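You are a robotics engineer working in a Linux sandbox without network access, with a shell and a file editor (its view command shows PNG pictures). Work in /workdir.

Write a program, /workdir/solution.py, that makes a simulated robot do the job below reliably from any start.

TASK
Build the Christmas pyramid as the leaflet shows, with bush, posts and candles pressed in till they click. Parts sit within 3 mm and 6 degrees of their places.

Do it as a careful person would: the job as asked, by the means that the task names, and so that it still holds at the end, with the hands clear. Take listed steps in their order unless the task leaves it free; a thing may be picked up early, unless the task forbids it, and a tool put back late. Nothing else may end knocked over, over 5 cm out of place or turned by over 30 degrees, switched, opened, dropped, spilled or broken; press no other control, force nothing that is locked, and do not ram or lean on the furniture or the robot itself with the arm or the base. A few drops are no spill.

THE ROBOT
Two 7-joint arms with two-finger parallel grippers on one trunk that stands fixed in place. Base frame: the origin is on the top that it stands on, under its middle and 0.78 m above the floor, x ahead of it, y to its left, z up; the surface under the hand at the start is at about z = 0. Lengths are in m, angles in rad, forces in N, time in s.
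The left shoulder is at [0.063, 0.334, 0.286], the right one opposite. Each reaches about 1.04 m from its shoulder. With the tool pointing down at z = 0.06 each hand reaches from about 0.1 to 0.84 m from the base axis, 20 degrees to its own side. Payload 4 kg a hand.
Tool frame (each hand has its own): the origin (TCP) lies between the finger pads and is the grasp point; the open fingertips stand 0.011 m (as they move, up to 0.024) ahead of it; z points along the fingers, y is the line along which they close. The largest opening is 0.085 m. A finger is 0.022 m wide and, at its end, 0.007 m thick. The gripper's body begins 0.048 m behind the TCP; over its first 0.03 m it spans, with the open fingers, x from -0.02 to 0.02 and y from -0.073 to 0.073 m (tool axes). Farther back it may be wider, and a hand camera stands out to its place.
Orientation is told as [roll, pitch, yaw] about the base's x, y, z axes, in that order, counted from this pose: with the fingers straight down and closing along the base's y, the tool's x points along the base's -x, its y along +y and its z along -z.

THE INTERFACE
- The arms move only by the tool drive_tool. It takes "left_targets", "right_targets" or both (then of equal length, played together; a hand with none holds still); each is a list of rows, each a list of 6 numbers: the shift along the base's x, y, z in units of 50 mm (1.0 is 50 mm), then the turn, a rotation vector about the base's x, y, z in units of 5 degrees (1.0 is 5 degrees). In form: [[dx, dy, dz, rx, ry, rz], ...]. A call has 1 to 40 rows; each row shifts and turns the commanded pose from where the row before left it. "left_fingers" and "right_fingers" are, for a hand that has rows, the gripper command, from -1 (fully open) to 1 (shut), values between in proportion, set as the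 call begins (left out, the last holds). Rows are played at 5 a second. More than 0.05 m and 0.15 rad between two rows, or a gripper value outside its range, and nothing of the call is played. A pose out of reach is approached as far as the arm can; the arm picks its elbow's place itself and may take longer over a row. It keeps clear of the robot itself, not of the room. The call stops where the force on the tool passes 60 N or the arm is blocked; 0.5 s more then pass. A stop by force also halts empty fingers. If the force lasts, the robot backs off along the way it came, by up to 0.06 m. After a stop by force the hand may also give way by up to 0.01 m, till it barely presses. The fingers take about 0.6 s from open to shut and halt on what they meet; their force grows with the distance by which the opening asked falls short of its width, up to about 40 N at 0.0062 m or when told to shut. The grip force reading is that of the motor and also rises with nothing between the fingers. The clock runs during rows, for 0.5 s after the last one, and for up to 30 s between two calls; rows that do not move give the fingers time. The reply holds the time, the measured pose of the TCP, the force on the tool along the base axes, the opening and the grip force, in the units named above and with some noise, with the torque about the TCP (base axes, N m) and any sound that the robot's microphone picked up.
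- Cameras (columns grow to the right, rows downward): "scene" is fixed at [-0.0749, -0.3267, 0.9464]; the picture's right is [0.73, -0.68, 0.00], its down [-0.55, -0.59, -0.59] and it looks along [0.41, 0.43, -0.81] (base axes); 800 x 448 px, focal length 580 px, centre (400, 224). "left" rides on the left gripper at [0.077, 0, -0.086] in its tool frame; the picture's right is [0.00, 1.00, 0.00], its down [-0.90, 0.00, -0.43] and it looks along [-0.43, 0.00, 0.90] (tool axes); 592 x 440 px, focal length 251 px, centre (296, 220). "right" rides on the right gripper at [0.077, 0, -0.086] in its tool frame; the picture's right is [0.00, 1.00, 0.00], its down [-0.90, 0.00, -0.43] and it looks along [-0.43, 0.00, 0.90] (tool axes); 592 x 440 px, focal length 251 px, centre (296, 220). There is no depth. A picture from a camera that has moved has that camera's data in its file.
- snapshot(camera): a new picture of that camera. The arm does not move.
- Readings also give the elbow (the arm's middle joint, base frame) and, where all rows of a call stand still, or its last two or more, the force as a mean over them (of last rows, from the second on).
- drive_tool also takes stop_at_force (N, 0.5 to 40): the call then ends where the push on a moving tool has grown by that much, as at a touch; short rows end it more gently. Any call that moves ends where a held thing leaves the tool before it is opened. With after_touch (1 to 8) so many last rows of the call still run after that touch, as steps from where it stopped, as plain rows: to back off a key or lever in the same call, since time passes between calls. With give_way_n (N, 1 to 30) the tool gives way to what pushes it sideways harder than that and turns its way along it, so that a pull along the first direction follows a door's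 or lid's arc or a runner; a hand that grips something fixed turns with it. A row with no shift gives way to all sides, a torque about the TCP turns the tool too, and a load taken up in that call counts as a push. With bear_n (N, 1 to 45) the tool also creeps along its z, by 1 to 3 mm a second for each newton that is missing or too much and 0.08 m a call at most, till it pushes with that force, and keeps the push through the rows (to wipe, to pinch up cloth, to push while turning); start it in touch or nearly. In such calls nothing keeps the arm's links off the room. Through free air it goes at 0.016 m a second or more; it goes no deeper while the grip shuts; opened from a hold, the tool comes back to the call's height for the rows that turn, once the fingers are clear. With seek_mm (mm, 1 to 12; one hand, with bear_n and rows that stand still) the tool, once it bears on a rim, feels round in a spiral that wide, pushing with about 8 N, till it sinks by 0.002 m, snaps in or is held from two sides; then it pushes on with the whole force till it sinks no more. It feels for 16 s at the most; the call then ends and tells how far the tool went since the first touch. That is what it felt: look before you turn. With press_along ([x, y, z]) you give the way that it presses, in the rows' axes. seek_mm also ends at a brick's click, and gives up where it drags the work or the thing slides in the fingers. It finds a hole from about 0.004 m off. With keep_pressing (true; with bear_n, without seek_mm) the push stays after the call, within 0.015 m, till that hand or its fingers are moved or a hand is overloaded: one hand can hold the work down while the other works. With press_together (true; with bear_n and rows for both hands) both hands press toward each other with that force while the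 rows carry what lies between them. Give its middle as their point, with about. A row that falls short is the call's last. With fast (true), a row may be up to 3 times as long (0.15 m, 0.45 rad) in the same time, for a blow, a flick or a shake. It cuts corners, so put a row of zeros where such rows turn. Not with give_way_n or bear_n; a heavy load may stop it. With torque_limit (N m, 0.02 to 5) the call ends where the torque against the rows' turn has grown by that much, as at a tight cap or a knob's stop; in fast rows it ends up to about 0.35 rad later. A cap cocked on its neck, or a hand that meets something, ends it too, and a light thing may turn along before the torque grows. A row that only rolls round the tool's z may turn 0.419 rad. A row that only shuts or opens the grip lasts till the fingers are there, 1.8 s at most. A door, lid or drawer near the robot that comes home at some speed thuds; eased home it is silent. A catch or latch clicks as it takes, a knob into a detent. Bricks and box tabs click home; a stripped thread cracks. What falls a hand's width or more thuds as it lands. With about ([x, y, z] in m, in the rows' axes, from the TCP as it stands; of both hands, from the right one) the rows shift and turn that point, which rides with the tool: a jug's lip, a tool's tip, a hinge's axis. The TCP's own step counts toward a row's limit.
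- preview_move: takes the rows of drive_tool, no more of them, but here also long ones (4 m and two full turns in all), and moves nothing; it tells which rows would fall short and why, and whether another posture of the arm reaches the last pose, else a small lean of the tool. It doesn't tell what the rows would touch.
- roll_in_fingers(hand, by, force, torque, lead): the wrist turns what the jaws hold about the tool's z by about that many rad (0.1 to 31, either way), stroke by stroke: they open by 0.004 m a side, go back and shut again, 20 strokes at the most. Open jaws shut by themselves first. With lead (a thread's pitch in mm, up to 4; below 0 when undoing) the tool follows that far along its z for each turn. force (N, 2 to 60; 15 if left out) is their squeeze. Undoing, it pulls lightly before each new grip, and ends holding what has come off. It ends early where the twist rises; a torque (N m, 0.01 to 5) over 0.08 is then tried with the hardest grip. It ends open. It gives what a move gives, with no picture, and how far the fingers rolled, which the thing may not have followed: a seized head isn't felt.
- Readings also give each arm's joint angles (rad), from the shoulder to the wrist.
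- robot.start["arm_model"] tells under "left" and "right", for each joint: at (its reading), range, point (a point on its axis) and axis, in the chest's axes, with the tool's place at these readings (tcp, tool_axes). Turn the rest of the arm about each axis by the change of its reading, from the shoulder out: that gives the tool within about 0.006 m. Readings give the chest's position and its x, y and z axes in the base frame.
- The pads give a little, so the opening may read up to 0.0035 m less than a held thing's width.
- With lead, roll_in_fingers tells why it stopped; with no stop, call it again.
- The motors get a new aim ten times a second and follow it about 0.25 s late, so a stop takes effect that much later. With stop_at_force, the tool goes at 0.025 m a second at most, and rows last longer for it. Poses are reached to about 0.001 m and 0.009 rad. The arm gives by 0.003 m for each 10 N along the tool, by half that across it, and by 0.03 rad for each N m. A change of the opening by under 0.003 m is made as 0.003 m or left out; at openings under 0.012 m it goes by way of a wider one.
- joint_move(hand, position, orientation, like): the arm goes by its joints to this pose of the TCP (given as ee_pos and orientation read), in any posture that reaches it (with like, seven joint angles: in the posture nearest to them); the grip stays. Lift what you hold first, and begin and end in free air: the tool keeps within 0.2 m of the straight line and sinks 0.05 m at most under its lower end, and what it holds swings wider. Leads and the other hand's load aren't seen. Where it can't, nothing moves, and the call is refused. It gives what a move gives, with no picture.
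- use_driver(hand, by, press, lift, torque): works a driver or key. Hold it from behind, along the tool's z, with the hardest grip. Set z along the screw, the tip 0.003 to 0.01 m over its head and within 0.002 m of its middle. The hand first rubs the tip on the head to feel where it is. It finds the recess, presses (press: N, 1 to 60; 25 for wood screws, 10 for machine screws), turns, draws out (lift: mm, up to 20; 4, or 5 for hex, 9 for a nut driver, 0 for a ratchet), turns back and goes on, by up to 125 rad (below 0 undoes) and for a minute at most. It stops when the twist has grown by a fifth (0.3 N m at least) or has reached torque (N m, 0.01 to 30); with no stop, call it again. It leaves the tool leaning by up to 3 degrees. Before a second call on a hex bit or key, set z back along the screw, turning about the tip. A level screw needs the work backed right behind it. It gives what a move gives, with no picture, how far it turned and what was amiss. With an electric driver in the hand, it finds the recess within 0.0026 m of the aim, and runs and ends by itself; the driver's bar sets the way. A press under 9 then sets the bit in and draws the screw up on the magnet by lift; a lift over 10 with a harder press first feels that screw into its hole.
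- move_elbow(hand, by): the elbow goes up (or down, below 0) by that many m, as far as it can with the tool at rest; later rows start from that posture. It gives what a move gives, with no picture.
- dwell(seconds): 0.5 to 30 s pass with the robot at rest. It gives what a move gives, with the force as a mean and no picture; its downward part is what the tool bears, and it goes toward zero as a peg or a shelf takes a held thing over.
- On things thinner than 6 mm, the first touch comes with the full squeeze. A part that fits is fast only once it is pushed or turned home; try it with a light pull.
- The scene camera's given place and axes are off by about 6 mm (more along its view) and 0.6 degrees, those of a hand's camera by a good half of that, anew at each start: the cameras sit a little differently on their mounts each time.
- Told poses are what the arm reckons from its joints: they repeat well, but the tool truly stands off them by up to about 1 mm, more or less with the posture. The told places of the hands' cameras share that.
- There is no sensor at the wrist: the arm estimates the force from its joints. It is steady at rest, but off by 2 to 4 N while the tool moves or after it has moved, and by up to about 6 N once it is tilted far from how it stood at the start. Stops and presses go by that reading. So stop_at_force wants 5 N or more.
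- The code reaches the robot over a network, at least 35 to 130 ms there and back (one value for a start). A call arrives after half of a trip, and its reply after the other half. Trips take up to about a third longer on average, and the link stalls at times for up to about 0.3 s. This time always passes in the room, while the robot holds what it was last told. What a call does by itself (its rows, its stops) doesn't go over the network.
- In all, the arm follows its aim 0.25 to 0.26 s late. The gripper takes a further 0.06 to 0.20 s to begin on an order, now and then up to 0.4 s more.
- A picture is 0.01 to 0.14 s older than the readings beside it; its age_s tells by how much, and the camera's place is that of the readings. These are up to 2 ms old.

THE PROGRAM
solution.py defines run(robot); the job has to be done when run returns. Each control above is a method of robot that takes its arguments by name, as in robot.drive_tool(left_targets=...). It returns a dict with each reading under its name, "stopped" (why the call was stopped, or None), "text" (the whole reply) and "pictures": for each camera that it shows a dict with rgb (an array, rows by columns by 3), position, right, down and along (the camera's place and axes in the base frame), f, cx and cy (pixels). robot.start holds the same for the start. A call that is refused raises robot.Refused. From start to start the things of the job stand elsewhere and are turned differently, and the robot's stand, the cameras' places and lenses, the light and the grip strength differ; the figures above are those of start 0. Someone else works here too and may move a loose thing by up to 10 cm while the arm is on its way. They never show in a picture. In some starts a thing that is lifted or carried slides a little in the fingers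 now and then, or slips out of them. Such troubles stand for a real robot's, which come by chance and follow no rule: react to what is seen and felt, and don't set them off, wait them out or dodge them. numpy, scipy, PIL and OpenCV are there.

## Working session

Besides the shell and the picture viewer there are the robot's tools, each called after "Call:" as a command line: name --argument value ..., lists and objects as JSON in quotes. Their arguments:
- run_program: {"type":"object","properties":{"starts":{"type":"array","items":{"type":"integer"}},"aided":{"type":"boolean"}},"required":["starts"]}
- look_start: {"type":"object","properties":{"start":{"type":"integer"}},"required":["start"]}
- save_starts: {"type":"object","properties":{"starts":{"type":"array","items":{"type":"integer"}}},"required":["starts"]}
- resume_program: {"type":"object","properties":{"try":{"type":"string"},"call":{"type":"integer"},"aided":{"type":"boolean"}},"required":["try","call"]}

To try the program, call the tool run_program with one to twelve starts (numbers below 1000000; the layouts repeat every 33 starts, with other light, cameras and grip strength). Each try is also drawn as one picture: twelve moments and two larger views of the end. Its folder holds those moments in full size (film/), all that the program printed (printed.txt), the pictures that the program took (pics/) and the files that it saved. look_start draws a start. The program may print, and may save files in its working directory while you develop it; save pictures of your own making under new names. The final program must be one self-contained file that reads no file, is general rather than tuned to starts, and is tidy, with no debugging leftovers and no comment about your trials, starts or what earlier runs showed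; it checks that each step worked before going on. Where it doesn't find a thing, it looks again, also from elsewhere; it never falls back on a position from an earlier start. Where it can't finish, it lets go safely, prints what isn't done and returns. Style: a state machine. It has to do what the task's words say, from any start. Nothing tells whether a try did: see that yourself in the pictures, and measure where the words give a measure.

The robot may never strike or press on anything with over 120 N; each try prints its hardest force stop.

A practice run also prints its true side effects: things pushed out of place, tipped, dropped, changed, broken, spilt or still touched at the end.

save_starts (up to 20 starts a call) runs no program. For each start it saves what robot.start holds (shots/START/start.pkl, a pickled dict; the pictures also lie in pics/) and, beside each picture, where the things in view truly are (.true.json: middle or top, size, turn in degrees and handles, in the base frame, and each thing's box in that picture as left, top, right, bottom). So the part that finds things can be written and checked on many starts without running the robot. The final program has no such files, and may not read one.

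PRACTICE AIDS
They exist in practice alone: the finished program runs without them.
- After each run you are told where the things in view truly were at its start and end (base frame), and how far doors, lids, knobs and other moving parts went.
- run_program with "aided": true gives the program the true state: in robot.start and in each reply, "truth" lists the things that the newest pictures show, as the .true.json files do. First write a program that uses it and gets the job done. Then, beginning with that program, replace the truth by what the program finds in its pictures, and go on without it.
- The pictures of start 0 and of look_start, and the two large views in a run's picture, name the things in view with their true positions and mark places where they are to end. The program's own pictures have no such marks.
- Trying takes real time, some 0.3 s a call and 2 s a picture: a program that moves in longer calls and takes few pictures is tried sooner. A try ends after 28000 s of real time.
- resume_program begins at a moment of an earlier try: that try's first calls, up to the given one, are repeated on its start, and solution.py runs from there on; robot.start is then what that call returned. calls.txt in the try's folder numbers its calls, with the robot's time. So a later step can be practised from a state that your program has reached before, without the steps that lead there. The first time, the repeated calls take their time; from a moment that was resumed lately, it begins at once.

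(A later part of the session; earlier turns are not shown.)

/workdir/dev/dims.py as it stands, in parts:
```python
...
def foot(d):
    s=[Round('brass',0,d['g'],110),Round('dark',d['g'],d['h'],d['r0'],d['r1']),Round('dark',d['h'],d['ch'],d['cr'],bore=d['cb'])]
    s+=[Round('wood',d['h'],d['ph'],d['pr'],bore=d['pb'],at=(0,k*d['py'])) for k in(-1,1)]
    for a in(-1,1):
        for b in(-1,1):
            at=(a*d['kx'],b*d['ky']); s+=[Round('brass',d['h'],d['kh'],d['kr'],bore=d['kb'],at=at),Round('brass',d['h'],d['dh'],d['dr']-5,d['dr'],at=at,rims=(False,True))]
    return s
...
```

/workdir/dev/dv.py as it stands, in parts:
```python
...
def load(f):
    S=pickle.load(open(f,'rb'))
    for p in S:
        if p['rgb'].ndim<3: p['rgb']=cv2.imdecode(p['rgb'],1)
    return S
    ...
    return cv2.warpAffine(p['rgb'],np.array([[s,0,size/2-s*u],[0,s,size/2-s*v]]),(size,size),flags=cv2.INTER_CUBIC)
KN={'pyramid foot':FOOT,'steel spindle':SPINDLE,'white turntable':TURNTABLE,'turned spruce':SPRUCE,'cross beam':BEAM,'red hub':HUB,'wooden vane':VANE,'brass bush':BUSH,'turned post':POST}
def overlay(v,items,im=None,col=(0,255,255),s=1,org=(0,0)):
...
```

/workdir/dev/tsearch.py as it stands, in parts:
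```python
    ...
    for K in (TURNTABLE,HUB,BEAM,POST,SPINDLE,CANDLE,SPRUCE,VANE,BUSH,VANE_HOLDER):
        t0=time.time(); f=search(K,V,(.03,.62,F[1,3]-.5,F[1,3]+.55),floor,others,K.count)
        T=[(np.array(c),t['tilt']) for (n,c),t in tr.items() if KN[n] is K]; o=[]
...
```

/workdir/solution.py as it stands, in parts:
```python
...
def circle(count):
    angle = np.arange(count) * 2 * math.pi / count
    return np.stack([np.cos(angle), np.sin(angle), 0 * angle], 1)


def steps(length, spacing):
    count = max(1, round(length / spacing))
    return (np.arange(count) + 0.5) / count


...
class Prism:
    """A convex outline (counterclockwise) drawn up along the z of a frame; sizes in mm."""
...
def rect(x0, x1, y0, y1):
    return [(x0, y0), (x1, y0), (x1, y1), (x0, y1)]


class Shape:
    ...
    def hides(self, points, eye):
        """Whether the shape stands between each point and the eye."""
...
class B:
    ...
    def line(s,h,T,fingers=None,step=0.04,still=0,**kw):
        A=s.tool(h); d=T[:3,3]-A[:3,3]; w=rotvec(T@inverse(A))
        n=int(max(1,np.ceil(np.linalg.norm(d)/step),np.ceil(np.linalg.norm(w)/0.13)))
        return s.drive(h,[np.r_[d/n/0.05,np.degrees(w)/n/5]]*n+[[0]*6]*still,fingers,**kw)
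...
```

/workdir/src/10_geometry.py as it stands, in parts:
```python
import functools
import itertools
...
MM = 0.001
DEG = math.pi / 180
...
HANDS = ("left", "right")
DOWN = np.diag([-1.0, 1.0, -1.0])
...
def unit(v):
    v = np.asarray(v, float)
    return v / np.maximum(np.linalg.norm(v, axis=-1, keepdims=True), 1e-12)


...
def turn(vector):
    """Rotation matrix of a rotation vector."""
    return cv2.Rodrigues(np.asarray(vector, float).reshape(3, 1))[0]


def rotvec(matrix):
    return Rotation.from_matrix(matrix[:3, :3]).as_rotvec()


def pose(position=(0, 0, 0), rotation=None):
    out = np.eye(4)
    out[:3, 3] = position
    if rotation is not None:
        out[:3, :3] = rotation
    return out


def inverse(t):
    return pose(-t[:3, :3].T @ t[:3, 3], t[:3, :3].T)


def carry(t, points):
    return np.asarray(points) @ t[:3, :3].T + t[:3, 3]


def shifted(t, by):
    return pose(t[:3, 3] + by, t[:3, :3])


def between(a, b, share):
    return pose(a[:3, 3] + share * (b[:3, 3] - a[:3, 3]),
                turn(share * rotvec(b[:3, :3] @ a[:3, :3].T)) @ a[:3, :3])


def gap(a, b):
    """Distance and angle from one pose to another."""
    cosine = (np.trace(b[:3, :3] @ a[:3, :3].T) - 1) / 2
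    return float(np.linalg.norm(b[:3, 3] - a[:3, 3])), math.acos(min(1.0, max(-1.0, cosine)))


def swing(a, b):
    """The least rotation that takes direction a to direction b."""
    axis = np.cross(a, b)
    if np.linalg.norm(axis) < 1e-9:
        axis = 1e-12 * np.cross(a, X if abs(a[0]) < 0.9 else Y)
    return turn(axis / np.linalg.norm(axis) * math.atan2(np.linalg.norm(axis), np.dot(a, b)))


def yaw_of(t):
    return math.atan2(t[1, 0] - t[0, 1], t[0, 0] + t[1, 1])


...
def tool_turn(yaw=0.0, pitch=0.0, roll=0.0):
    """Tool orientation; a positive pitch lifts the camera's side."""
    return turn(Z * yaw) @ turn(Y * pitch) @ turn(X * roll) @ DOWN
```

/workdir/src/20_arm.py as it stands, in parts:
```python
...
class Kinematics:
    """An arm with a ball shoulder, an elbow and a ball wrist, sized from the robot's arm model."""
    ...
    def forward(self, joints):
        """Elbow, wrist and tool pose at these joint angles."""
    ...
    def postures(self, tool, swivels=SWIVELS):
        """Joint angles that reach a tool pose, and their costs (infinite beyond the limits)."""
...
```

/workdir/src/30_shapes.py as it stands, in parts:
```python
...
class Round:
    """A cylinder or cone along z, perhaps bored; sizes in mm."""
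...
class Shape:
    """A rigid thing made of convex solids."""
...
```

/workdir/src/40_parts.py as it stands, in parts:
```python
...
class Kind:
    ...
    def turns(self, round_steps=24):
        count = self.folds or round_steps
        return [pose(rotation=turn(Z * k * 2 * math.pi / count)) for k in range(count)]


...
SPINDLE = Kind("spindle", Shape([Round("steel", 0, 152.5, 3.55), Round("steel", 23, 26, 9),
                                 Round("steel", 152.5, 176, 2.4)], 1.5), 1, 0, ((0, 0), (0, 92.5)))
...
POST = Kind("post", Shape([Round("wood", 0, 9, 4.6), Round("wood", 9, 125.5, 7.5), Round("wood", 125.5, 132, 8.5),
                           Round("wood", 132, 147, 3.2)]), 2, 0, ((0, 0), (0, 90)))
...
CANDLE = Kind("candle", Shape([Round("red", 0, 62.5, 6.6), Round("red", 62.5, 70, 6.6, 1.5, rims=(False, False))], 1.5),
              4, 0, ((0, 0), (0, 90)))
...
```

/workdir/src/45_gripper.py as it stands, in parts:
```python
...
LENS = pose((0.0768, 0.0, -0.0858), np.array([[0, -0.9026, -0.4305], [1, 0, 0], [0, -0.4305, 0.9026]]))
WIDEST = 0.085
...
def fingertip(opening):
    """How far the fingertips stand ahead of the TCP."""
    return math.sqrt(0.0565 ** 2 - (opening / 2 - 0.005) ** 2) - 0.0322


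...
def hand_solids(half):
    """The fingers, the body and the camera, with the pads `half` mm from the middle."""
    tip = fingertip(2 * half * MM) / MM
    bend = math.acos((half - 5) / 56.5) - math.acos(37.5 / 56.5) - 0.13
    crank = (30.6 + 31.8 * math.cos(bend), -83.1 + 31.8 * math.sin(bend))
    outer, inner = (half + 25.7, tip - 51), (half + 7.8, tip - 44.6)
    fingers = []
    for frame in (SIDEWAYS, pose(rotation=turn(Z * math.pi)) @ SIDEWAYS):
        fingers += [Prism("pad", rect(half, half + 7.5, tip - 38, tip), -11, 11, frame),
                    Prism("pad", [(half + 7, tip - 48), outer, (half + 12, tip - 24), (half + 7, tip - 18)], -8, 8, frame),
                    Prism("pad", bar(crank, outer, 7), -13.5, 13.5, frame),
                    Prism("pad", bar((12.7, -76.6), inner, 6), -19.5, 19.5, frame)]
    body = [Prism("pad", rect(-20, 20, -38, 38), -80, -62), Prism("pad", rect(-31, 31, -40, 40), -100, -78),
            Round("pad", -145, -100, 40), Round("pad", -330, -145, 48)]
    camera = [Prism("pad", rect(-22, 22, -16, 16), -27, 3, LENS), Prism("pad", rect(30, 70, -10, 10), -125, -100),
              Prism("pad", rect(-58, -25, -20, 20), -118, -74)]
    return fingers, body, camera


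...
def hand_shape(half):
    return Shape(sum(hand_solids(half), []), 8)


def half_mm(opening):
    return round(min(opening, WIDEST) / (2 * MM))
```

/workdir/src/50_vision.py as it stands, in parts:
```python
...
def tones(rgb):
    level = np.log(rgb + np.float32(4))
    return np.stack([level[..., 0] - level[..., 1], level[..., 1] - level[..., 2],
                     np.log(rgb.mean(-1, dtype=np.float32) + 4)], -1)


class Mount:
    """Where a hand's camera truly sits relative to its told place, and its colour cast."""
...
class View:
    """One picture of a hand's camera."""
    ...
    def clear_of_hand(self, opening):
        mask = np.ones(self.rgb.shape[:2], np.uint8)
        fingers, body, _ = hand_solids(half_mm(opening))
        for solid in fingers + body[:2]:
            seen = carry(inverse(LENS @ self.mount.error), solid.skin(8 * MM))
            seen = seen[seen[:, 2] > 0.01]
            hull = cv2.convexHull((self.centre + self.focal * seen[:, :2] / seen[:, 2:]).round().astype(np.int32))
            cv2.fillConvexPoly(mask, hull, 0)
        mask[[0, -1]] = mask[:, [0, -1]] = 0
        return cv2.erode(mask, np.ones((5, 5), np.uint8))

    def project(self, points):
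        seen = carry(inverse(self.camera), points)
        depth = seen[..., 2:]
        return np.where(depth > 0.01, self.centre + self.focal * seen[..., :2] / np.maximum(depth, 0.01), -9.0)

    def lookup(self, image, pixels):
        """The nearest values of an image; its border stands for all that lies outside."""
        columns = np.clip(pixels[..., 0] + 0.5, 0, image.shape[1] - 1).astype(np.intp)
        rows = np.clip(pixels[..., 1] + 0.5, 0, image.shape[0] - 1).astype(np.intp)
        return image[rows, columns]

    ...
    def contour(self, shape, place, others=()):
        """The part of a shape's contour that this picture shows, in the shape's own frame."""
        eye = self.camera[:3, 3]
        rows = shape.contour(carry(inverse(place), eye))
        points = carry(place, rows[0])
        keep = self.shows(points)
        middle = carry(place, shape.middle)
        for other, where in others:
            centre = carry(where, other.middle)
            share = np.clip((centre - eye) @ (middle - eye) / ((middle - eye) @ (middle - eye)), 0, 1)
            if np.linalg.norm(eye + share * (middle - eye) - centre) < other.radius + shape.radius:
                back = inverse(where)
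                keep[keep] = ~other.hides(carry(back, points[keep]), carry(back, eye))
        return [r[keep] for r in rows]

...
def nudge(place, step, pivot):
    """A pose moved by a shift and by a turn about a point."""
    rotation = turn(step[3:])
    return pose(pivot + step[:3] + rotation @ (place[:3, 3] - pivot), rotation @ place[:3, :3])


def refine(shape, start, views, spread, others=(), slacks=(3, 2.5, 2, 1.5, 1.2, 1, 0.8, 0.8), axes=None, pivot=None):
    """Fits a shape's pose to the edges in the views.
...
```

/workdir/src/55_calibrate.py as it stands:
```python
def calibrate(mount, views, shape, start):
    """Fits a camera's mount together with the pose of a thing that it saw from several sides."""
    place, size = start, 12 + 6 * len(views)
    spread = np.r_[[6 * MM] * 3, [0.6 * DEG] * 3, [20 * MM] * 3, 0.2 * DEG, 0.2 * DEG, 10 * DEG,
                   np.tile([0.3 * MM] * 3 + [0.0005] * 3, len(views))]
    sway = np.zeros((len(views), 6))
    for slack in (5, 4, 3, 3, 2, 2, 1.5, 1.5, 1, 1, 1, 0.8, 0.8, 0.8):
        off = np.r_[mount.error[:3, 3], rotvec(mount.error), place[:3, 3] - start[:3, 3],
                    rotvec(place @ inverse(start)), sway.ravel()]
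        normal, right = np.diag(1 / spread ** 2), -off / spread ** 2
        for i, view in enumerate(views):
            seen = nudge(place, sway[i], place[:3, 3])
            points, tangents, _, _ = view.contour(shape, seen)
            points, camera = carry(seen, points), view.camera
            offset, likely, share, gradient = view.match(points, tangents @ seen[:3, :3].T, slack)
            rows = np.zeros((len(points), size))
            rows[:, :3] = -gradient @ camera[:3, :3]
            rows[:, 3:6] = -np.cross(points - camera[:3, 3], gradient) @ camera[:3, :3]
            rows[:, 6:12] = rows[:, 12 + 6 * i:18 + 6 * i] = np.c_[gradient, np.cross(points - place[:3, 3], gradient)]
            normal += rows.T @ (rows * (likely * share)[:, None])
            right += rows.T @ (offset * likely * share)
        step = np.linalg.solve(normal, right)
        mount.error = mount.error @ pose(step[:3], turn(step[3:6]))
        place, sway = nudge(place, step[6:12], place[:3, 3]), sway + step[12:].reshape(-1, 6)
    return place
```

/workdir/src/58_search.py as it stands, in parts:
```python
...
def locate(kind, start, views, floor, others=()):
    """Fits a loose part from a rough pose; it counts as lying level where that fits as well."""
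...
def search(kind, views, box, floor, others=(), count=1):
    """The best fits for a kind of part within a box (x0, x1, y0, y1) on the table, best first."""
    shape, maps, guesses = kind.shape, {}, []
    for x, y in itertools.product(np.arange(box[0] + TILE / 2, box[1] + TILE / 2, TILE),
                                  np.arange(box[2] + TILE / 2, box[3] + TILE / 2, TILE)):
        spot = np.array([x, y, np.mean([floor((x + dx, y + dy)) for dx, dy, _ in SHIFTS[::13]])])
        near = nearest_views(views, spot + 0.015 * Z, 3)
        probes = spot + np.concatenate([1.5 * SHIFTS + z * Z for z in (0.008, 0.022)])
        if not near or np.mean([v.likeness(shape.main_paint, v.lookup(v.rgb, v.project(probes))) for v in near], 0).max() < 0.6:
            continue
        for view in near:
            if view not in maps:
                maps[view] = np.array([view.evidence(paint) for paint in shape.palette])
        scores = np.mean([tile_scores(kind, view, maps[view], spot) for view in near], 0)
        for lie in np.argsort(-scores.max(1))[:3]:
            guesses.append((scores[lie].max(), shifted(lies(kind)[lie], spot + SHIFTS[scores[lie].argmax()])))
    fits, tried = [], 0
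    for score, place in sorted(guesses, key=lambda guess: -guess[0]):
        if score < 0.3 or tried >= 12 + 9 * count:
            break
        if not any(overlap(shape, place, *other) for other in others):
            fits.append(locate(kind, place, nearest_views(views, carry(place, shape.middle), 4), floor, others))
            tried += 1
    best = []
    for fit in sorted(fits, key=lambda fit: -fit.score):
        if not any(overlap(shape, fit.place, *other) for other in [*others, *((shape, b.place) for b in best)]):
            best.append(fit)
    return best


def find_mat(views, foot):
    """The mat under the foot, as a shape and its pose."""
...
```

```bash
cd /workdir; cat >> src/40_parts.py <<'E'
STANDS = {SPINDLE: Round("wood", 0, 16, 12), POST: Round("wood", 0, 9, 12), CANDLE: Round("wood", 0, 7, 11.6)}


def stood(kind):
    """A slim part together with the stand that it comes in."""
    return Kind(kind.name, Shape(kind.shape.solids + [STANDS[kind]], 2, kind.shape.main_paint), kind.count, 0)
E
sed -i 's/f=search(K,V,(.03/f=search(stood(K) if K in STANDS else K,V,(.03/' dev/tsearch.py
sed -i 's/for z in (0.008, 0.022)/for z in (0.008, 0.024)/' src/58_search.py
python3 dev/tsearch.py 2 18 25 29 5 11 | sed 's/np.float64//g' | grep -v ^mat
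```

```text
2 foot [360.7 -80.1   8.6   0.   -0.  179.9] [(0.76), (0.17)] 2.8
  turntable 0.75/1 | 0.19/313 0.00/364 2.4s
  hub 0.67/2 | 0.00/157 2.1s
  beam 0.83/1/t7:7 | 0.37/311 0.36/426 2.8s
  post 0.65/1 0.60/1 | 0.26/217 0.23/170 1.5s
  spindle 0.67/1 | 0.28/811 0.27/396 2.0s
  candle 0.66/0 0.65/0 0.63/0 0.59/0 | 0.22/0/t10:0 1.2s
  spruce 0.55/1 0.53/1 0.52/1 |  0.8s
  vane 0.82/2 0.82/2 0.82/2 0.80/1 0.72/2 0.66/2/t56:56 | 0.35/407 0.34/599 12.2s
  bush 0.83/2 | 0.00/420 0.7s
  vane holder 0.70/0 0.69/0 0.64/0 0.53/0 0.53/0/t20:0 0.47/0/t15:0 | 0.46/0/t13:0 0.43/0 2.8s
18 foot [360.6 -80.2   9.6   0.    0.   -0. ] [(0.71), (0.16)] 1.7Traceback (most recent call last):
  File "/workdir/dev/tsearch.py", line 17, in <module>
    T=[(np.array(c),t['tilt']) for (n,c),t in tr.items() if KN[n] is K]; o=[]
                                                            ~~^^^
KeyError: 'pyramid candle'
```

```bash
cd /workdir; sed -i "s/'turned post':POST}/'turned post':POST,'pyramid candle':CANDLE}/" dev/dv.py
python3 - <<'E'
import pickle
S=pickle.load(open('/workdir/data/survey_18.pkl','rb'))
for i,p in enumerate(S):
    print(i,[(t['name'][-6:],t['centre'],t['tilt'],t['size']) for t in p['truth'] if t['name'] in('pyramid candle',)],[ (t['centre'],t['tilt']) for t in p['truth'] if 'vane' in t['name']] if i in(0,1,2,3,15) else '')
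E
python3 dev/tsearch.py 18 25 29 5 11 | sed 's/np.float64//g' | grep -v ^mat
```

```text
0 [] [([0.284, 0.364, 0.007], 33), ([0.253, 0.216, 0.022], 3), ([0.135, 0.221, 0.008], 49), ([0.436, 0.396, 0.007], 33), ([0.413, 0.216, 0.022], 3), ([0.413, 0.15, 0.022], 3)]
1 [] [([0.284, 0.364, 0.007], 33), ([0.253, 0.216, 0.022], 3), ([0.135, 0.221, 0.008], 49), ([0.436, 0.396, 0.007], 33), ([0.413, 0.216, 0.022], 3)]
2 [('candle', [0.335, -0.245, 0.045], 0, [0.014, 0.014, 0.071])] [([0.284, 0.364, 0.007], 33), ([0.253, 0.216, 0.022], 3), ([0.135, 0.221, 0.008], 49), ([0.436, 0.396, 0.007], 33)]
3 [] [([0.284, 0.364, 0.007], 33), ([0.253, 0.216, 0.022], 3), ([0.135, 0.221, 0.008], 49), ([0.436, 0.396, 0.007], 33), ([0.413, 0.216, 0.022], 3), ([0.413, 0.15, 0.022], 3)]
4 [] 
5 [] 
6 [('candle', [0.335, -0.245, 0.045], 0, [0.014, 0.014, 0.071])] 
7 [('candle', [0.335, -0.245, 0.045], 0, [0.014, 0.014, 0.071])] 
8 [] 
9 [] 
10 [] 
11 [] 
12 [] 
13 [] 
14 [] 
15 [] [([0.284, 0.364, 0.007], 33), ([0.253, 0.216, 0.022], 3), ([0.135, 0.221, 0.008], 49), ([0.436, 0.396, 0.007], 33), ([0.413, 0.216, 0.022], 3), ([0.413, 0.15, 0.022], 3)]
18 foot [360.6 -80.2   9.6   0.    0.   -0. ] [(0.71), (0.16)] 2.4
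  turntable 0.81/1/t8:8 | 0.46/33 0.28/68 1.7s
  hub 0.63/1 |  1.2s
  beam 0.80/1/t16:17 | 0.40/342 0.35/444 3.7s
  post 0.68/1 0.64/0 | 0.26/215 0.23/123 1.4s
  spindle 0.76/1 | 0.33/139 0.26/89 2.1s
  candle 0.76/195 0.75/65 0.75/130 0.74/1 | 0.21/307 1.0s
  spruce 0.60/1 0.57/1 0.55/1 |  0.8s
  vane 0.77/1/t32:33 0.76/1/t4:3 0.76/1 0.76/1/t4:3 0.76/1/t47:49 0.75/1/t34:33 | 0.35/645 0.34/458 11.0s
  bush 0.80/1 | 0.25/76 0.7s
  vane holder 0.78/0 0.74/0 0.72/0 0.66/0/t12:0 0.63/0 0.49/0 | 0.41/0/t6:0 0.31/0/t17:0 2.8s
25 foot [360.  -79.   10.1   0.    0.    0.2] [(0.65), (0.14)] 1.8
  turntable 0.85/2/t7:7 | 0.24/70 0.19/196 1.5s
  hub 0.51/1 |  1.2s
  beam 0.75/2/t9:10 | 0.40/360 0.38/456 2.6s
  post 0.68/2 0.62/59 | 0.27/265 0.24/212 1.5s
  spindle 0.71/1 | 0.29/102 0.26/398 1.9s
  candle 0.76/0 0.74/0 0.73/0 0.73/0 | 0.19/0/t7:0 1.0s
  spruce 0.62/1 0.58/1 0.56/1 |  0.9s
  vane 0.66/1/t7:3 0.65/1/t5:3 0.65/1/t33:31 0.62/3/t48:49 0.62/1/t6:3 0.57/1/t30:29 | 0.39/597 0.39/128 10.8s
  bush 0.66/1 | 0.07/229 0.7s
  vane holder 0.77/0 0.55/0 0.55/0 0.52/0/t55:0 0.51/0 0.46/0/t22:0 | 0.45/0/t19:0 0.42/0 2.9s
29 foot [359.2 120.8   9.5   0.    0.    0.1] [(0.65)] 1.6
  turntable 0.79/1 | 0.21/217 0.19/321 2.1s
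  hub 0.49/1 |  2.3s
  beam 0.63/1 | 0.37/325 0.33/502 2.5s
  post 0.67/2 0.59/59 | 0.29/266 0.24/213 1.7s
  spindle 0.76/1 | 0.33/59 0.32/124 2.3s
  candle 0.78/0 0.75/0 0.74/0 0.73/0 | 0.00/0 1.1s
  spruce 0.60/1 0.55/1 0.54/1 |  0.7s
  vane 0.71/1/t6:3 0.69/1/t5:3 0.69/1/t34:33 0.68/2/t31:33 0.68/1/t5:3 0.62/2/t85:87 | 0.42/589 0.42/178 10.2s
  bush 0.62/1 | 0.30/667 0.7s
  vane holder 0.51/0 0.50/0 0.50/0 0.45/0 0.42/0 0.38/0/t7:0 | 0.31/0/t28:0 0.31/0/t13:0 2.8s
5 foot [ 359.4  119.6    9.9    0.    -0.  -179.9] [(0.78), (0.17), (0.15)] 2.4
  turntable 0.81/1 | 0.17/303 0.14/47 2.2s
  hub 0.67/1 |  1.2s
  beam 0.83/1 | 0.34/467 0.28/369 3.1s
  post 0.69/0 0.59/60 | 0.25/267 0.24/214 1.5s
  spindle 0.70/1 | 0.29/467 0.26/307 2.1s
  candle 0.76/0 0.75/0 0.75/0 0.70/0 | 0.22/0/t6:0 0.00/0 1.0s
  spruce 0.58/1 0.57/1 0.54/1/t97:97 |  0.7s
  vane 0.82/1 0.81/2 0.81/2 0.80/2 0.76/2/t34:33 0.71/1/t9:8 | 0.40/569 0.39/224 10.6s
  bush 0.80/1 | 0.34/269 0.21/232 0.6s
  vane holder 0.73/0 0.72/0 0.66/0/t7:0 0.62/0 0.61/0 0.48/0/t66:0 | 0.40/0/t15:0 0.34/0/t24:0 2.7s
11 foot [359.7 -29.4   7.3  -0.   -0.   -0. ] [(0.58), (0.12), (0.08)] 1.7
  turntable 0.61/2 | 0.26/66 0.21/299 1.6s
  hub 0.53/1 |  1.7s
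  beam 0.74/3/t7:8 | 0.38/411 0.32/444 2.4s
  post 0.48/62 0.47/3 | 0.26/14 0.25/135 1.4s
  spindle 0.51/3 | 0.46/102 0.35/203 1.9s
  candle 0.58/0 0.53/0 0.47/0 0.45/0 | 0.22/0/t6:0 0.16/0/t5:0 0.9s
  spruce 0.47/4 0.47/3 0.44/3 |  0.6s
  vane 0.79/1/t4:3 0.76/1/t34:33 0.71/1 0.69/2/t85:87 0.66/2/t5:3 0.65/2 | 0.35/11/t89:33 0.31/463 9.5s
  bush 0.59/2 | 0.25/218 0.18/199 0.8s
  vane holder 0.78/0 0.73/0 0.54/0 0.52/0 0.50/0/t15:0 0.48/0/t34:0 | 0.47/0 0.28/0/t47:0 2.6s
```

```bash
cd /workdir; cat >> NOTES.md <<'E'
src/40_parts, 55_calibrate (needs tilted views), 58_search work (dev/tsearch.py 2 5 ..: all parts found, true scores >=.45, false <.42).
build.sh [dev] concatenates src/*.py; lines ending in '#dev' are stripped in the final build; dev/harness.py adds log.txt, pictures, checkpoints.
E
cat > src/60_hand.py <<'E'


# ---------------------------------------------------------------- the arms

class Failed(Exception):
    """Something did not go as planned; the state machine takes it from there."""


class Link:
    """The robot, with its newest readings."""

    def __init__(self, robot):
        self.robot, self.readings = robot, dict(robot.start)

    def call(self, control, **arguments):
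        try:
            reply = getattr(self.robot, control)(**arguments)
        except self.robot.Refused as refusal:
            raise Failed(f"{control} was refused: {refusal}") from refusal
        self.readings.update(reply)
        return reply


class Hand:
    """One arm with its gripper, its camera and the part that it holds."""

    def __init__(self, link, name):
        self.link, self.name, self.side = link, name, 1 if name == "left" else -1
        self.arm = Kinematics(link.readings["arm_model"][name], np.array(link.readings["chest position"]))
        self.mount = Mount()
        self.load = self.grip = None

    def reading(self, key):
        return np.array(self.link.readings[f"{self.name}_{key}"], float)

    @property
    def tool(self):
        return pose(self.reading("ee_pos"), Rotation.from_euler("xyz", self.reading("orientation")).as_matrix() @ DOWN)

    @property
    def joints(self):
        return self.reading("joint angles")

    @property
    def opening(self):
        return float(self.reading("grip_width"))

    @property
    def held(self):
        """The pose of the part in the fingers."""
        return self.tool @ self.grip

    def call(self, control, **arguments):
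        reply = self.link.call(control, **arguments)
        if self.load:
            self.load.place = self.held
            if self.opening < 2 * MM:
                raise Failed(f"the {self.load.kind.name} slipped out")
        return reply

    def drive(self, rows, **options):
        return self.call("drive_tool", **{f"{self.name}_targets": np.array(rows, float).tolist()}, **options)

    def step(self, shift, spin=(0, 0, 0), speed=0.12, **options):
        """Shifts and turns the tool in a straight line."""
        count = max(np.linalg.norm(shift) / (0.2 * speed), np.linalg.norm(spin) / 0.1)
        count = min(39, max(1, math.ceil(count)))
        row = np.r_[np.divide(shift, 0.05), np.divide(spin, 5 * DEG)] / count
        return self.drive([row] * count + [np.zeros(6)], **options)

    def move(self, goal, speed=0.12):
        now = self.tool
        self.step(goal[:3, 3] - now[:3, 3], rotvec(goal @ inverse(now)), speed)
        self.expect(goal)

    def move_joints(self, goal, joints):
        self.call("joint_move", hand=self.name, position=goal[:3, 3].tolist(), like=joints.tolist(),
                  orientation=Rotation.from_matrix(goal[:3, :3] @ DOWN).as_euler("xyz").tolist())
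        self.expect(goal)

    def expect(self, goal):
        distance, angle = gap(self.tool, goal)
        if distance > 4 * MM or angle > 2.5 * DEG:
            raise Failed(f"the {self.name} hand ended {distance / MM:.0f} mm and {angle / DEG:.0f} degrees short")

    def set_opening(self, opening):
        command = float(np.clip(1 - 2 * opening / WIDEST, -1, 1))
        return self.drive([np.zeros(6)] * 3, **{f"{self.name}_fingers": command})

    def look(self):
        return View(self.link.call("snapshot", camera=self.name)["pictures"][self.name], self.mount, self.opening)
E
cat > src/65_world.py <<'E'


# ---------------------------------------------------------------- what stands where

@dataclass(eq=False)
class Thing:
    kind: Kind
    place: np.ndarray
    parent: "Thing" = None      # what it has been fitted to
    seat: int = None

    @property
    def body(self):
        return self.kind.shape, self.place

    @property
    def middle(self):
        return carry(self.place, self.kind.shape.middle)


def block(x0, x1, y0, y1, height, place=None):
    """A keep-out zone on the table; sizes in m."""
    return Shape([Prism("pad", np.array(rect(x0, x1, y0, y1)) / MM, -50, height / MM)], 200), pose() if place is None else place


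def segment_distance(points, a, b):
    share = np.clip((points - a) @ (b - a) / ((b - a) @ (b - a)), 0, 1)
    return np.linalg.norm(points - a - np.outer(share, b - a), axis=1)


class World:
    """The parts, and the zones that the hands keep out of."""

    FAR = 0.04

    def __init__(self, hands):
        self.hands, self.things, self.stands = hands, [], []
        self.mat = None
        self.zones = [block(-0.2, 1.0, -0.9, 0.9, 0.19), block(0.58, 1.0, -0.5, 0.5, 0.28)]

    def furnish(self, mat, foot):
        """Replaces the blanket zones by the leaflet behind the mat and the clutter beside it."""
        self.mat = mat
        corners = carry(mat[1], mat[0].solids[0].outline)
        (_, right, _), (back, _, _) = corners.min(0), corners.max(0)
        leaflet = Shape([Prism("pad", [(0, -50), (300, -50), (300, 275), (150, 275), (0, 10)], -185, 185,
                               pose(rotation=np.array([X, Z, -Y]).T))], 200)
        self.zones = [(leaflet, pose((back, foot[1, 3], 0))),
                      block(0.44, 0.9, right - 0.6, right - 0.025, 0.075), block(0.1, 0.9, right - 0.6, right - 0.13, 0.16),
                      block(0.1, 0.44, right - 0.6, right - 0.035, 0.055)]

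    def all(self, kind):
        return [t for t in self.things if t.kind is kind]

    def bodies(self, *skipped):
        return [t.body for t in self.things if t not in skipped] + self.stands

    def shift(self, thing, place):
        """Moves a thing together with all that has been fitted to it."""
        for child in self.things:
            if child.parent is thing:
                self.shift(child, place @ inverse(thing.place) @ child.place)
        thing.place = place

    def floor(self, point):
        slab, place = self.mat
        return place[2, 3] if slab.distance(carry(inverse(place), [(point[0], point[1], 0)]))[0] < 0 else 0.0

    def height(self, shape, place):
        """How far a shape stays over the table and the mat."""
        points = carry(place, shape.skin)
        if self.mat is None or points[:, 2].min() > self.FAR:
            return points[:, 2].min()
        return min(points[:, 2].min(), self.mat[0].distance(carry(inverse(self.mat[1]), points)).min())

    def clearance(self, shape, place, hand, skipped=()):
        """How near a shape comes to the things, the zones and the robot, up to FAR."""
        points, back, least = carry(place, shape.skin), inverse(place), self.FAR
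        low, high = points.min(0) - least, points.max(0) + least
        for other, where in self.bodies(*skipped):
            centre = carry(where, other.middle)
            if np.all(centre + other.radius > low) and np.all(centre - other.radius < high):
                skin = carry(where, other.skin)
                skin = skin[((skin > low) & (skin < high)).all(1)]
                if len(skin):
                    least = min(least, shape.distance(carry(back, skin)).min())
        for zone, where in self.zones:
            least = min(least, zone.distance(carry(inverse(where), points)).min())
        links = [((0, 0, 0), (0, 0, 0.13), 0.075), ((0, 0, 0.13), (-0.07, 0, 0.9), 0.04)]
        for other in self.hands:
            shoulder = other.arm.shoulder
            links.append((shoulder * (1, 1, 0), shoulder, 0.062))
            if other is not hand:
                elbow, wrist, tool = other.arm.forward(other.joints)
                links += [(shoulder, elbow, 0.075), (elbow, wrist, 0.075), (wrist, tool[:3, 3], 0.1)]
        return min(least, *(segment_distance(points, np.array(a), np.array(b)).min() - r for a, b, r in links))

    def room(self, hand, tool):
        """The least distance of a hand and its load, at this tool pose, from anything."""
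        bodies = [(hand_shape(half_mm(hand.opening)), tool)]
        if hand.load:
            bodies.append((hand.load.kind.shape, tool @ hand.grip))
        return min(min(self.clearance(*body, hand, [hand.load]), self.height(*body)) for body in bodies)

    def passable(self, hand, start, goal, margin):
        count = 2 + int(gap(start, goal)[0] / 0.025)
        return all(self.room(hand, between(start, goal, share)) > margin for share in np.linspace(0, 1, count)[1:])


def travel(world, hand, goal):
    """Takes a hand to a tool pose: up as little as needed, across by its joints, and down."""
    start, rises = hand.tool, (0, 0.03, 0.06, 0.1, 0.15, 0.21, 0.28)
    final = hand.arm.best(goal)[0]

    def ends(tool, like):
        for rise in rises:
            raised = shifted(tool, rise * Z)
            joints = hand.arm.nearest(raised, like)
            if joints is None or rise and not world.passable(hand, tool, raised, 2 * MM):
                return
            if world.room(hand, raised) > 0.02:
                yield rise, raised, joints

    routes = sorted(itertools.product(ends(start, hand.joints), ends(goal, final)), key=lambda r: r[0][0] + r[1][0])
    trouble = Failed(f"the {hand.name} hand has no clear way")
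    for (rise, lifted, first), (drop, over, last) in routes:
        first = first if rise else hand.joints
        tools = [hand.arm.forward(first + share * (last - first))[2]
                 for share in steps(max(abs(last - first).max(), 4 * gap(lifted, over)[0]), 0.1)]
        if min(t[2, 3] for t in tools) < min(lifted[2, 3], over[2, 3]) - 0.035:
            continue
        if all(world.room(hand, tool) > 0.02 for tool in tools):
            if gap(hand.tool, lifted)[0] > 5 * MM:
                hand.move(lifted)
            hand.move_joints(over, last)
            if drop:
                hand.move(goal)
            return
    raise trouble


def sees(hand, tool, points, blockers):
    """The share of the points that a hand's camera would have in plain view."""
    camera = tool @ LENS
    seen = carry(inverse(camera), points)
    plain = (abs(seen[:, 0]) < 1.0 * seen[:, 2]) & (abs(seen[:, 1]) < 0.78 * seen[:, 2])
    bodies = [(jaws_shape(half_mm(hand.opening)), tool), *blockers]
    if hand.load:
        bodies.append((hand.load.kind.shape, tool @ hand.grip))
    for shape, place in bodies:
        back = inverse(place)
        if segment_distance(carry(place, [shape.middle]), camera[:3, 3], points.mean(0))[0] < shape.radius + 0.02:
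            plain &= ~shape.hides(carry(back, points), carry(back, camera[:3, 3]))
    return plain.mean()


def viewpoints(world, hand, base, point, skipped, count):
    """Tool poses near a base pose that show a point from directions as different as may be."""
    points, blockers = point + 8 * MM * circle(6), world.bodies(hand.load, *skipped)
    like, choices = hand.arm.best(base)[0], []
    for rise, reach, way in itertools.product((0.02, 0.06), (0.05, 0.09), circle(8)):
        tool = shifted(base, rise * Z + reach * way)
        share = sees(hand, tool, points, blockers)
        if share > 0.6 and hand.arm.nearest(tool, like) is not None and world.room(hand, tool) > 0.012:
            eye = carry(tool, LENS[:3, 3]) - point
            choices.append((tool, unit(eye), share - 2.5 * np.linalg.norm(eye)))
    chosen, directions = [], [unit(carry(base, LENS[:3, 3]) - point)] if count == 1 else []
    while choices and len(chosen) < count:
        tool, direction, _ = choices.pop(int(np.argmax(
            [merit + 1.5 * min([0.6] + [np.linalg.norm(look - d) for d in directions]) for _, look, merit in choices])))
        chosen.append(tool)
        directions.append(direction)
    return chosen


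def go(world, hand, goal):
    """Moves a hand straight to a pose close by, and else travels there."""
    distance, angle = gap(hand.tool, goal)
    joints = hand.arm.nearest(goal, hand.joints)
    if distance < 0.2 and angle < 0.3 and joints is not None and world.passable(hand, hand.tool, goal, 4 * MM):
        hand.move(goal)
    else:
        travel(world, hand, goal)
E
cat >> src/45_gripper.py <<'E'


@functools.cache
def jaws_shape(half):
    """The part of the hand that its own camera sees."""
    fingers, body, _ = hand_solids(half)
    return Shape(fingers + body[:2], 8)
E
cat >> src/20_arm.py <<'E'

    def nearest(self, tool, joints):
        """The posture for a tool pose that lies next to these joint angles, if there is one."""
        q, cost = self.postures(tool)
        change = np.where(np.isfinite(cost), np.linalg.norm(q - joints, axis=1), np.inf)
        return q[change.argmin()] if change.min() < 1.8 else None
E
python3 - <<'E'
p='/workdir/src/50_vision.py'; s=open(p).read()
s=s.replace('''        fingers, body, _ = hand_solids(half_mm(opening))
        for solid in fingers + body[:2]:
''','''        for solid in jaws_shape(half_mm(opening)).solids:
'''); open(p,'w').write(s)
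p='/workdir/src/45_gripper.py'; s=open(p).read()
s=s.replace('Round("pad", -330, -145, 48)]','Round("pad", -240, -145, 48), Round("pad", -350, -240, 60)]'); open(p,'w').write(s)
p='/workdir/src/55_calibrate.py'; s=open(p).read()
s=s.replace("(5, 4, 3, 3, 2, 2, 1.5, 1.5, 1, 1, 1, 0.8, 0.8, 0.8)","(7, 6, 5, 4, 4, 3, 3, 2, 2, 1.5, 1.5, 1, 1, 1, 0.8, 0.8, 0.8)"); open(p,'w').write(s)
E
cat > src/70_plan.py <<'E'


# ---------------------------------------------------------------- the leaflet's steps, and ways to grip

@dataclass
class Step:
    kind: Kind
    parent: Kind
    seats: list         # poses in the parent's frame
    depth: float        # the way from the first touch to the seat
    clicks: bool = False


def seat(x, y, z, yaw=0.0):
    return pose(np.array([x, y, z]) * MM, turn(Z * yaw))


STEPS = [
    Step(BUSH, FOOT, [seat(0, 0, 20)], 8 * MM, True),
    Step(SPINDLE, FOOT, [seat(0, 0, 20)], 23 * MM),
    Step(TURNTABLE, SPINDLE, [seat(0, 0, 26, math.pi)], 150 * MM),
    Step(SPRUCE, TURNTABLE, [seat(*at, 6.3) for at in SPRUCE_RINGS], 5.7 * MM),
    Step(POST, FOOT, [seat(*at, 20) for at in POST_SOCKETS], 10 * MM, True),
    Step(BEAM, FOOT, [seat(0, 0, 152, math.pi / 2)], 44 * MM),
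    Step(CANDLE, FOOT, [seat(*at, 20) for at in CANDLE_CUPS], 11 * MM, True),
    Step(HUB, SPINDLE, [seat(0, 0, 152.5)], 23.5 * MM),
    Step(VANE, HUB, [shifted(frame, 6 * MM * Z) for frame in VANE_SOCKETS], 12 * MM),
]


@dataclass(eq=False)
class Grasp:
    tool: np.ndarray    # in the part's frame
    point: np.ndarray
    width: float
    cost: float


def pinch(point, width, reach, pitches, cost=0.0, yaws=(0,), roll=0):
    """Grasps on a point of a part, with the fingertips `reach` mm beyond it."""
    point, grasps = np.array(point) * MM, []
    for yaw, pitch in itertools.product(yaws, pitches):
        rotation = turn(X * roll * DEG) @ tool_turn(yaw * DEG, pitch * DEG)
        tool = pose(point + (reach * MM - fingertip(width * MM)) * rotation[:, 2], rotation)
        grasps.append(Grasp(tool, point, width * MM, cost + abs(pitch) / 30))
    return grasps


SLANTS = (0, 12, -12, 25, -25, 40, -40, 55, -55)
GRASPS = {
    BUSH: pinch((0, 0, 17), 19.8, 6, (0,)) + pinch((0, 0, 19), 19.8, 3, SLANTS[1:], 0.5),
    SPINDLE: pinch((0, 0, 120), 7.1, 15, SLANTS),
    TURNTABLE: pinch((0, 0, 21), 20, 4, (50, 58, -42), yaws=(0, 60)) + pinch((0, 0, 20), 20, 9, (0,), yaws=(0, 30, 60, 90)),
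    SPRUCE: pinch((0, 0, 26), 22.4, 7, SLANTS),
    POST: pinch((0, 0, 100), 15, 15, (0,)) + pinch((0, 0, 105), 15, 8, SLANTS[1:], 0.5),
    BEAM: pinch((0, 0, 7), 26, 4, (0,)) + pinch((0, 0, 7), 26, 1.5, (0, 12, -12), 0.5)
    + pinch((30, 0, 7), 26, 4, (0,), 0.8, (0, 180)) + pinch((0, 0, 9), 26, 1.5, SLANTS[3:7], 0.5),
    CANDLE: pinch((0, 0, 45), 13.2, 15, (0,)) + pinch((0, 0, 48), 13.2, 6, SLANTS[1:], 0.5),
    HUB: pinch((0, 0, 28), 17.2, 7, (0,), yaws=(0, 30)) + pinch((0, 0, 30), 17.2, 4, SLANTS[1:5], 0.5),
    VANE: pinch((14, 0, 18.5), 7.9, 4, SLANTS[:5]) + pinch((14, 0, 18.5), 7.9, 1.5, SLANTS[:7], 0.4)
    + pinch((14, 0, 18.5), 7.9, 4, SLANTS[:5], 0.7, (180,)) + pinch((14, 0, 18.5), 7.9, 1.5, SLANTS[:7], 1.1, (180,))
    + pinch((19, 0, 18.5), 11.1, 3, SLANTS[:5], 0, (0, 180), 90) + pinch((19, 0, 18.5), 7.9, 3, SLANTS[:5], 0, (0, 180), 180),
}


@dataclass
class Reach:
    """One way for a hand to stand at a part."""
    place: np.ndarray
    tool: np.ndarray
    joints: np.ndarray
    opening: float
    cost: float


@dataclass
class Plan:
    hand: Hand
    thing: Thing
    grasp: Grasp
    take: Reach
    put: Reach
    seat: int           # None where the part is only set down to be gripped anew
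    cost: float


BACK = 0.05


def backed(tool, distance=BACK):
    return tool @ pose(-distance * Z)


def judge(world, hand, thing, grasp, tool, rise):
    """The opening for a grasp at this tool pose and what its nearness to other things costs."""
    shut = hand_shape(half_mm(grasp.width))
    if world.height(shut, tool) < 1.2 * MM:
        return 0.0, math.inf
    least = min(world.clearance(shut, shifted(tool, share * rise * Z), hand, [thing]) for share in (0, 0.3, 0.6, 1))
    best = 0.0, math.inf
    for slack in (8 * MM, 5 * MM, 3 * MM):
        opening = grasp.width + 2 * slack
        spread = hand_shape(half_mm(opening))
        if least < 1.5 * MM or world.height(spread, tool) < 1.2 * MM:
            continue
        room = min(least, *(world.clearance(spread, backed(tool, d), hand, [thing]) for d in (0, 0.015, 0.03, BACK)))
        cost = 3 * max(0.0, 1 - room / 0.012) ** 2 + 60 * (8 * MM - slack)
        if room > 1.5 * MM and cost < best[1]:
            best = opening, cost
        if room > 0.008:
            break
    return best


def best_reach(world, hand, thing, grasp, places, rise, like, limit, banned=()):
    """The cheapest way to stand with a grasp at one of these poses of the part, if any costs less than the limit."""
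    choices, best = [], None
    for place in places:
        tool = place @ grasp.tool
        if tool[2, 2] > -0.35 or any(h is hand and sum(gap(tool, t)) < 0.2 for h, t in banned):
            continue
        joints, cost = hand.arm.best(tool)
        if cost < limit and all(hand.arm.nearest(t, joints) is not None
                                for t in (backed(tool), shifted(tool, (rise + 0.04) * Z))):
            choices.append((cost + 0.12 * abs(joints - like).max() + 0.8 * (1 + tool[2, 2]), place, tool, joints))
    for cost, place, tool, joints in sorted(choices, key=lambda choice: choice[0]):
        if cost >= limit:
            break
        opening, extra = judge(world, hand, thing, grasp, tool, rise)
        if cost + extra < limit:
            limit, best = cost + extra, Reach(place, tool, joints, opening, cost + extra)
    return best


def likenesses(kind, place):
    return [place @ spin for spin in kind.turns()]


def lift_of(kind):
    """How far a part is lifted straight up to clear its stand."""
    return 0.03 if kind in STANDS else 0.025


def plan_move(world, hands, thing, goals, rise, banned, limit=12.0):
    """The cheapest plan to take a thing to one of the goals, which are pairs of a seat's number and a pose."""
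    best = None
    for grasp, (extra, hand) in itertools.product(sorted(GRASPS[thing.kind], key=lambda g: g.cost), hands):
        cost = grasp.cost + extra
        take = cost < limit and best_reach(world, hand, thing, grasp, likenesses(thing.kind, thing.place),
                                           lift_of(thing.kind), hand.joints, limit - cost, banned)
        for number, goal in goals if take else ():
            put = best_reach(world, hand, thing, grasp, likenesses(thing.kind, goal), rise, take.joints,
                             limit - cost - take.cost, banned)
            if put:
                limit = cost + take.cost + put.cost
                best = Plan(hand, thing, grasp, take, put, number, limit)
    return best
E
cat > src/80_job.py <<'E'


# ---------------------------------------------------------------- the job

class State(enum.Enum):
    SURVEY = enum.auto()
    FIND = enum.auto()
    CHOOSE = enum.auto()
    APPROACH = enum.auto()
    GRASP = enum.auto()
    ALIGN = enum.auto()
    INSERT = enum.auto()
    RELEASE = enum.auto()
    FINISH = enum.auto()
    END = enum.auto()


SURVEY_SPOTS = [(0.23, 0.57, 0), (0.40, 0.52, 10), (0.40, 0.32, 10), (0.40, 0.10, 10), (0.25, 0.08, 0)]
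FOUND = 0.42


def facing(point, rotation, distance):
    """The tool pose at which the camera has a point well in view."""
    return pose(point - rotation @ (LENS[:3, 3] + distance * unit((-0.17, 0, 1))), rotation)


def level(vector):
    return vector * (1, 1, 0)


class Job:
    def __init__(self, robot):
        self.link = Link(robot)
        self.hands = [Hand(self.link, name) for name in HANDS]
        self.world = World(self.hands)
        self.active = self.foot = self.plan = self.step = None
        self.survey, self.views, self.banned = [], [], []

    def run(self, state=State.SURVEY):
        while state is not State.END:
            checkpoint(self, state)  #dev
            state = getattr(self, "on_" + state.name.lower())()

    # ------------------------------------------------------------ helpers

    def park(self, hand):
        travel(self.world, hand, pose((0.30, 0.63 * hand.side, 0.33), tool_turn(math.pi + 0.5 * hand.side)))

    def use(self, hand):
        """Makes room for a hand by parking the other."""
        if self.active is not hand:
            self.park(next(h for h in self.hands if h is not hand))
            self.active = hand

    def look_from(self, hand, tools):
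        views = []
        for tool in tools:
            go(self.world, hand, tool)
            views.append(hand.look())
        return views

    def calibrate_camera(self, hand):
        point, tools = self.foot.middle, []
        heading = math.pi + 0.5 * math.atan2(*(point - hand.arm.shoulder)[1::-1])
        for yaw, pitch, roll in ((45, 15, 0), (20, 0, 25), (0, -20, 0), (-20, 0, -25), (-55, 10, 0), (-80, -10, 0)):
            tool = facing(point, tool_turn(heading + hand.side * yaw * DEG, pitch * DEG, hand.side * roll * DEG), 0.35)
            if hand.arm.best(tool)[1] < 6 and self.world.room(hand, tool) > 0.01:
                tools.append(tool)
        views = self.look_from(hand, tools)
        self.foot.place = calibrate(hand.mount, views, FOOT.shape, self.foot.place)
        spots = carry(self.foot.place, 0.04 * circle(40) + 0.02 * Z)
        colours = np.concatenate([v.lookup(v.rgb, v.project(spots)) for v in views])
        hand.mount.cast[:2] = np.median(tones(colours), 0)[:2] - (0.365, 0.27)
        log('calibrated', hand.name, len(views), eul(hand.mount.error), eul(self.foot.place), hand.mount.cast, [refine(FOOT.shape, self.foot.place, [v], [.001] * 3 + [.001] * 3, slacks=(1, 1, .8)).score for v in views])  #dev

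    def measure_grip(self, views):
        """Fits the held part's pose in the fingers."""
        hand, grasp = self.plan.hand, self.plan.grasp
        view = views[-1]
        others = self.world.bodies(hand.load)
        spread = (1.0 * MM, 0.5 * MM, 0.5 * MM, 0.7 * DEG, 1.5 * DEG, 0.7 * DEG)
        fit = refine(hand.load.kind.shape, view.tool @ hand.grip, [view], spread, others, axes=view.tool[:3, :3], pivot=grasp.point)
        log('grip', fit.score, fit.count, eul(inverse(view.tool) @ fit.place @ inverse(hand.grip)), 'tip', (inverse(view.tool) @ fit.place - hand.grip)[:3, 3] * 1000)  #dev
        show('grip', view, [(hand.load.kind.shape, fit.place)], others)  #dev
        self.link.offset = inverse(view.tool) @ hand.tool  #dev
        hand.grip = inverse(hand.tool) @ fit.place
        hand.load.place = hand.held

    def measure_parent(self, views):
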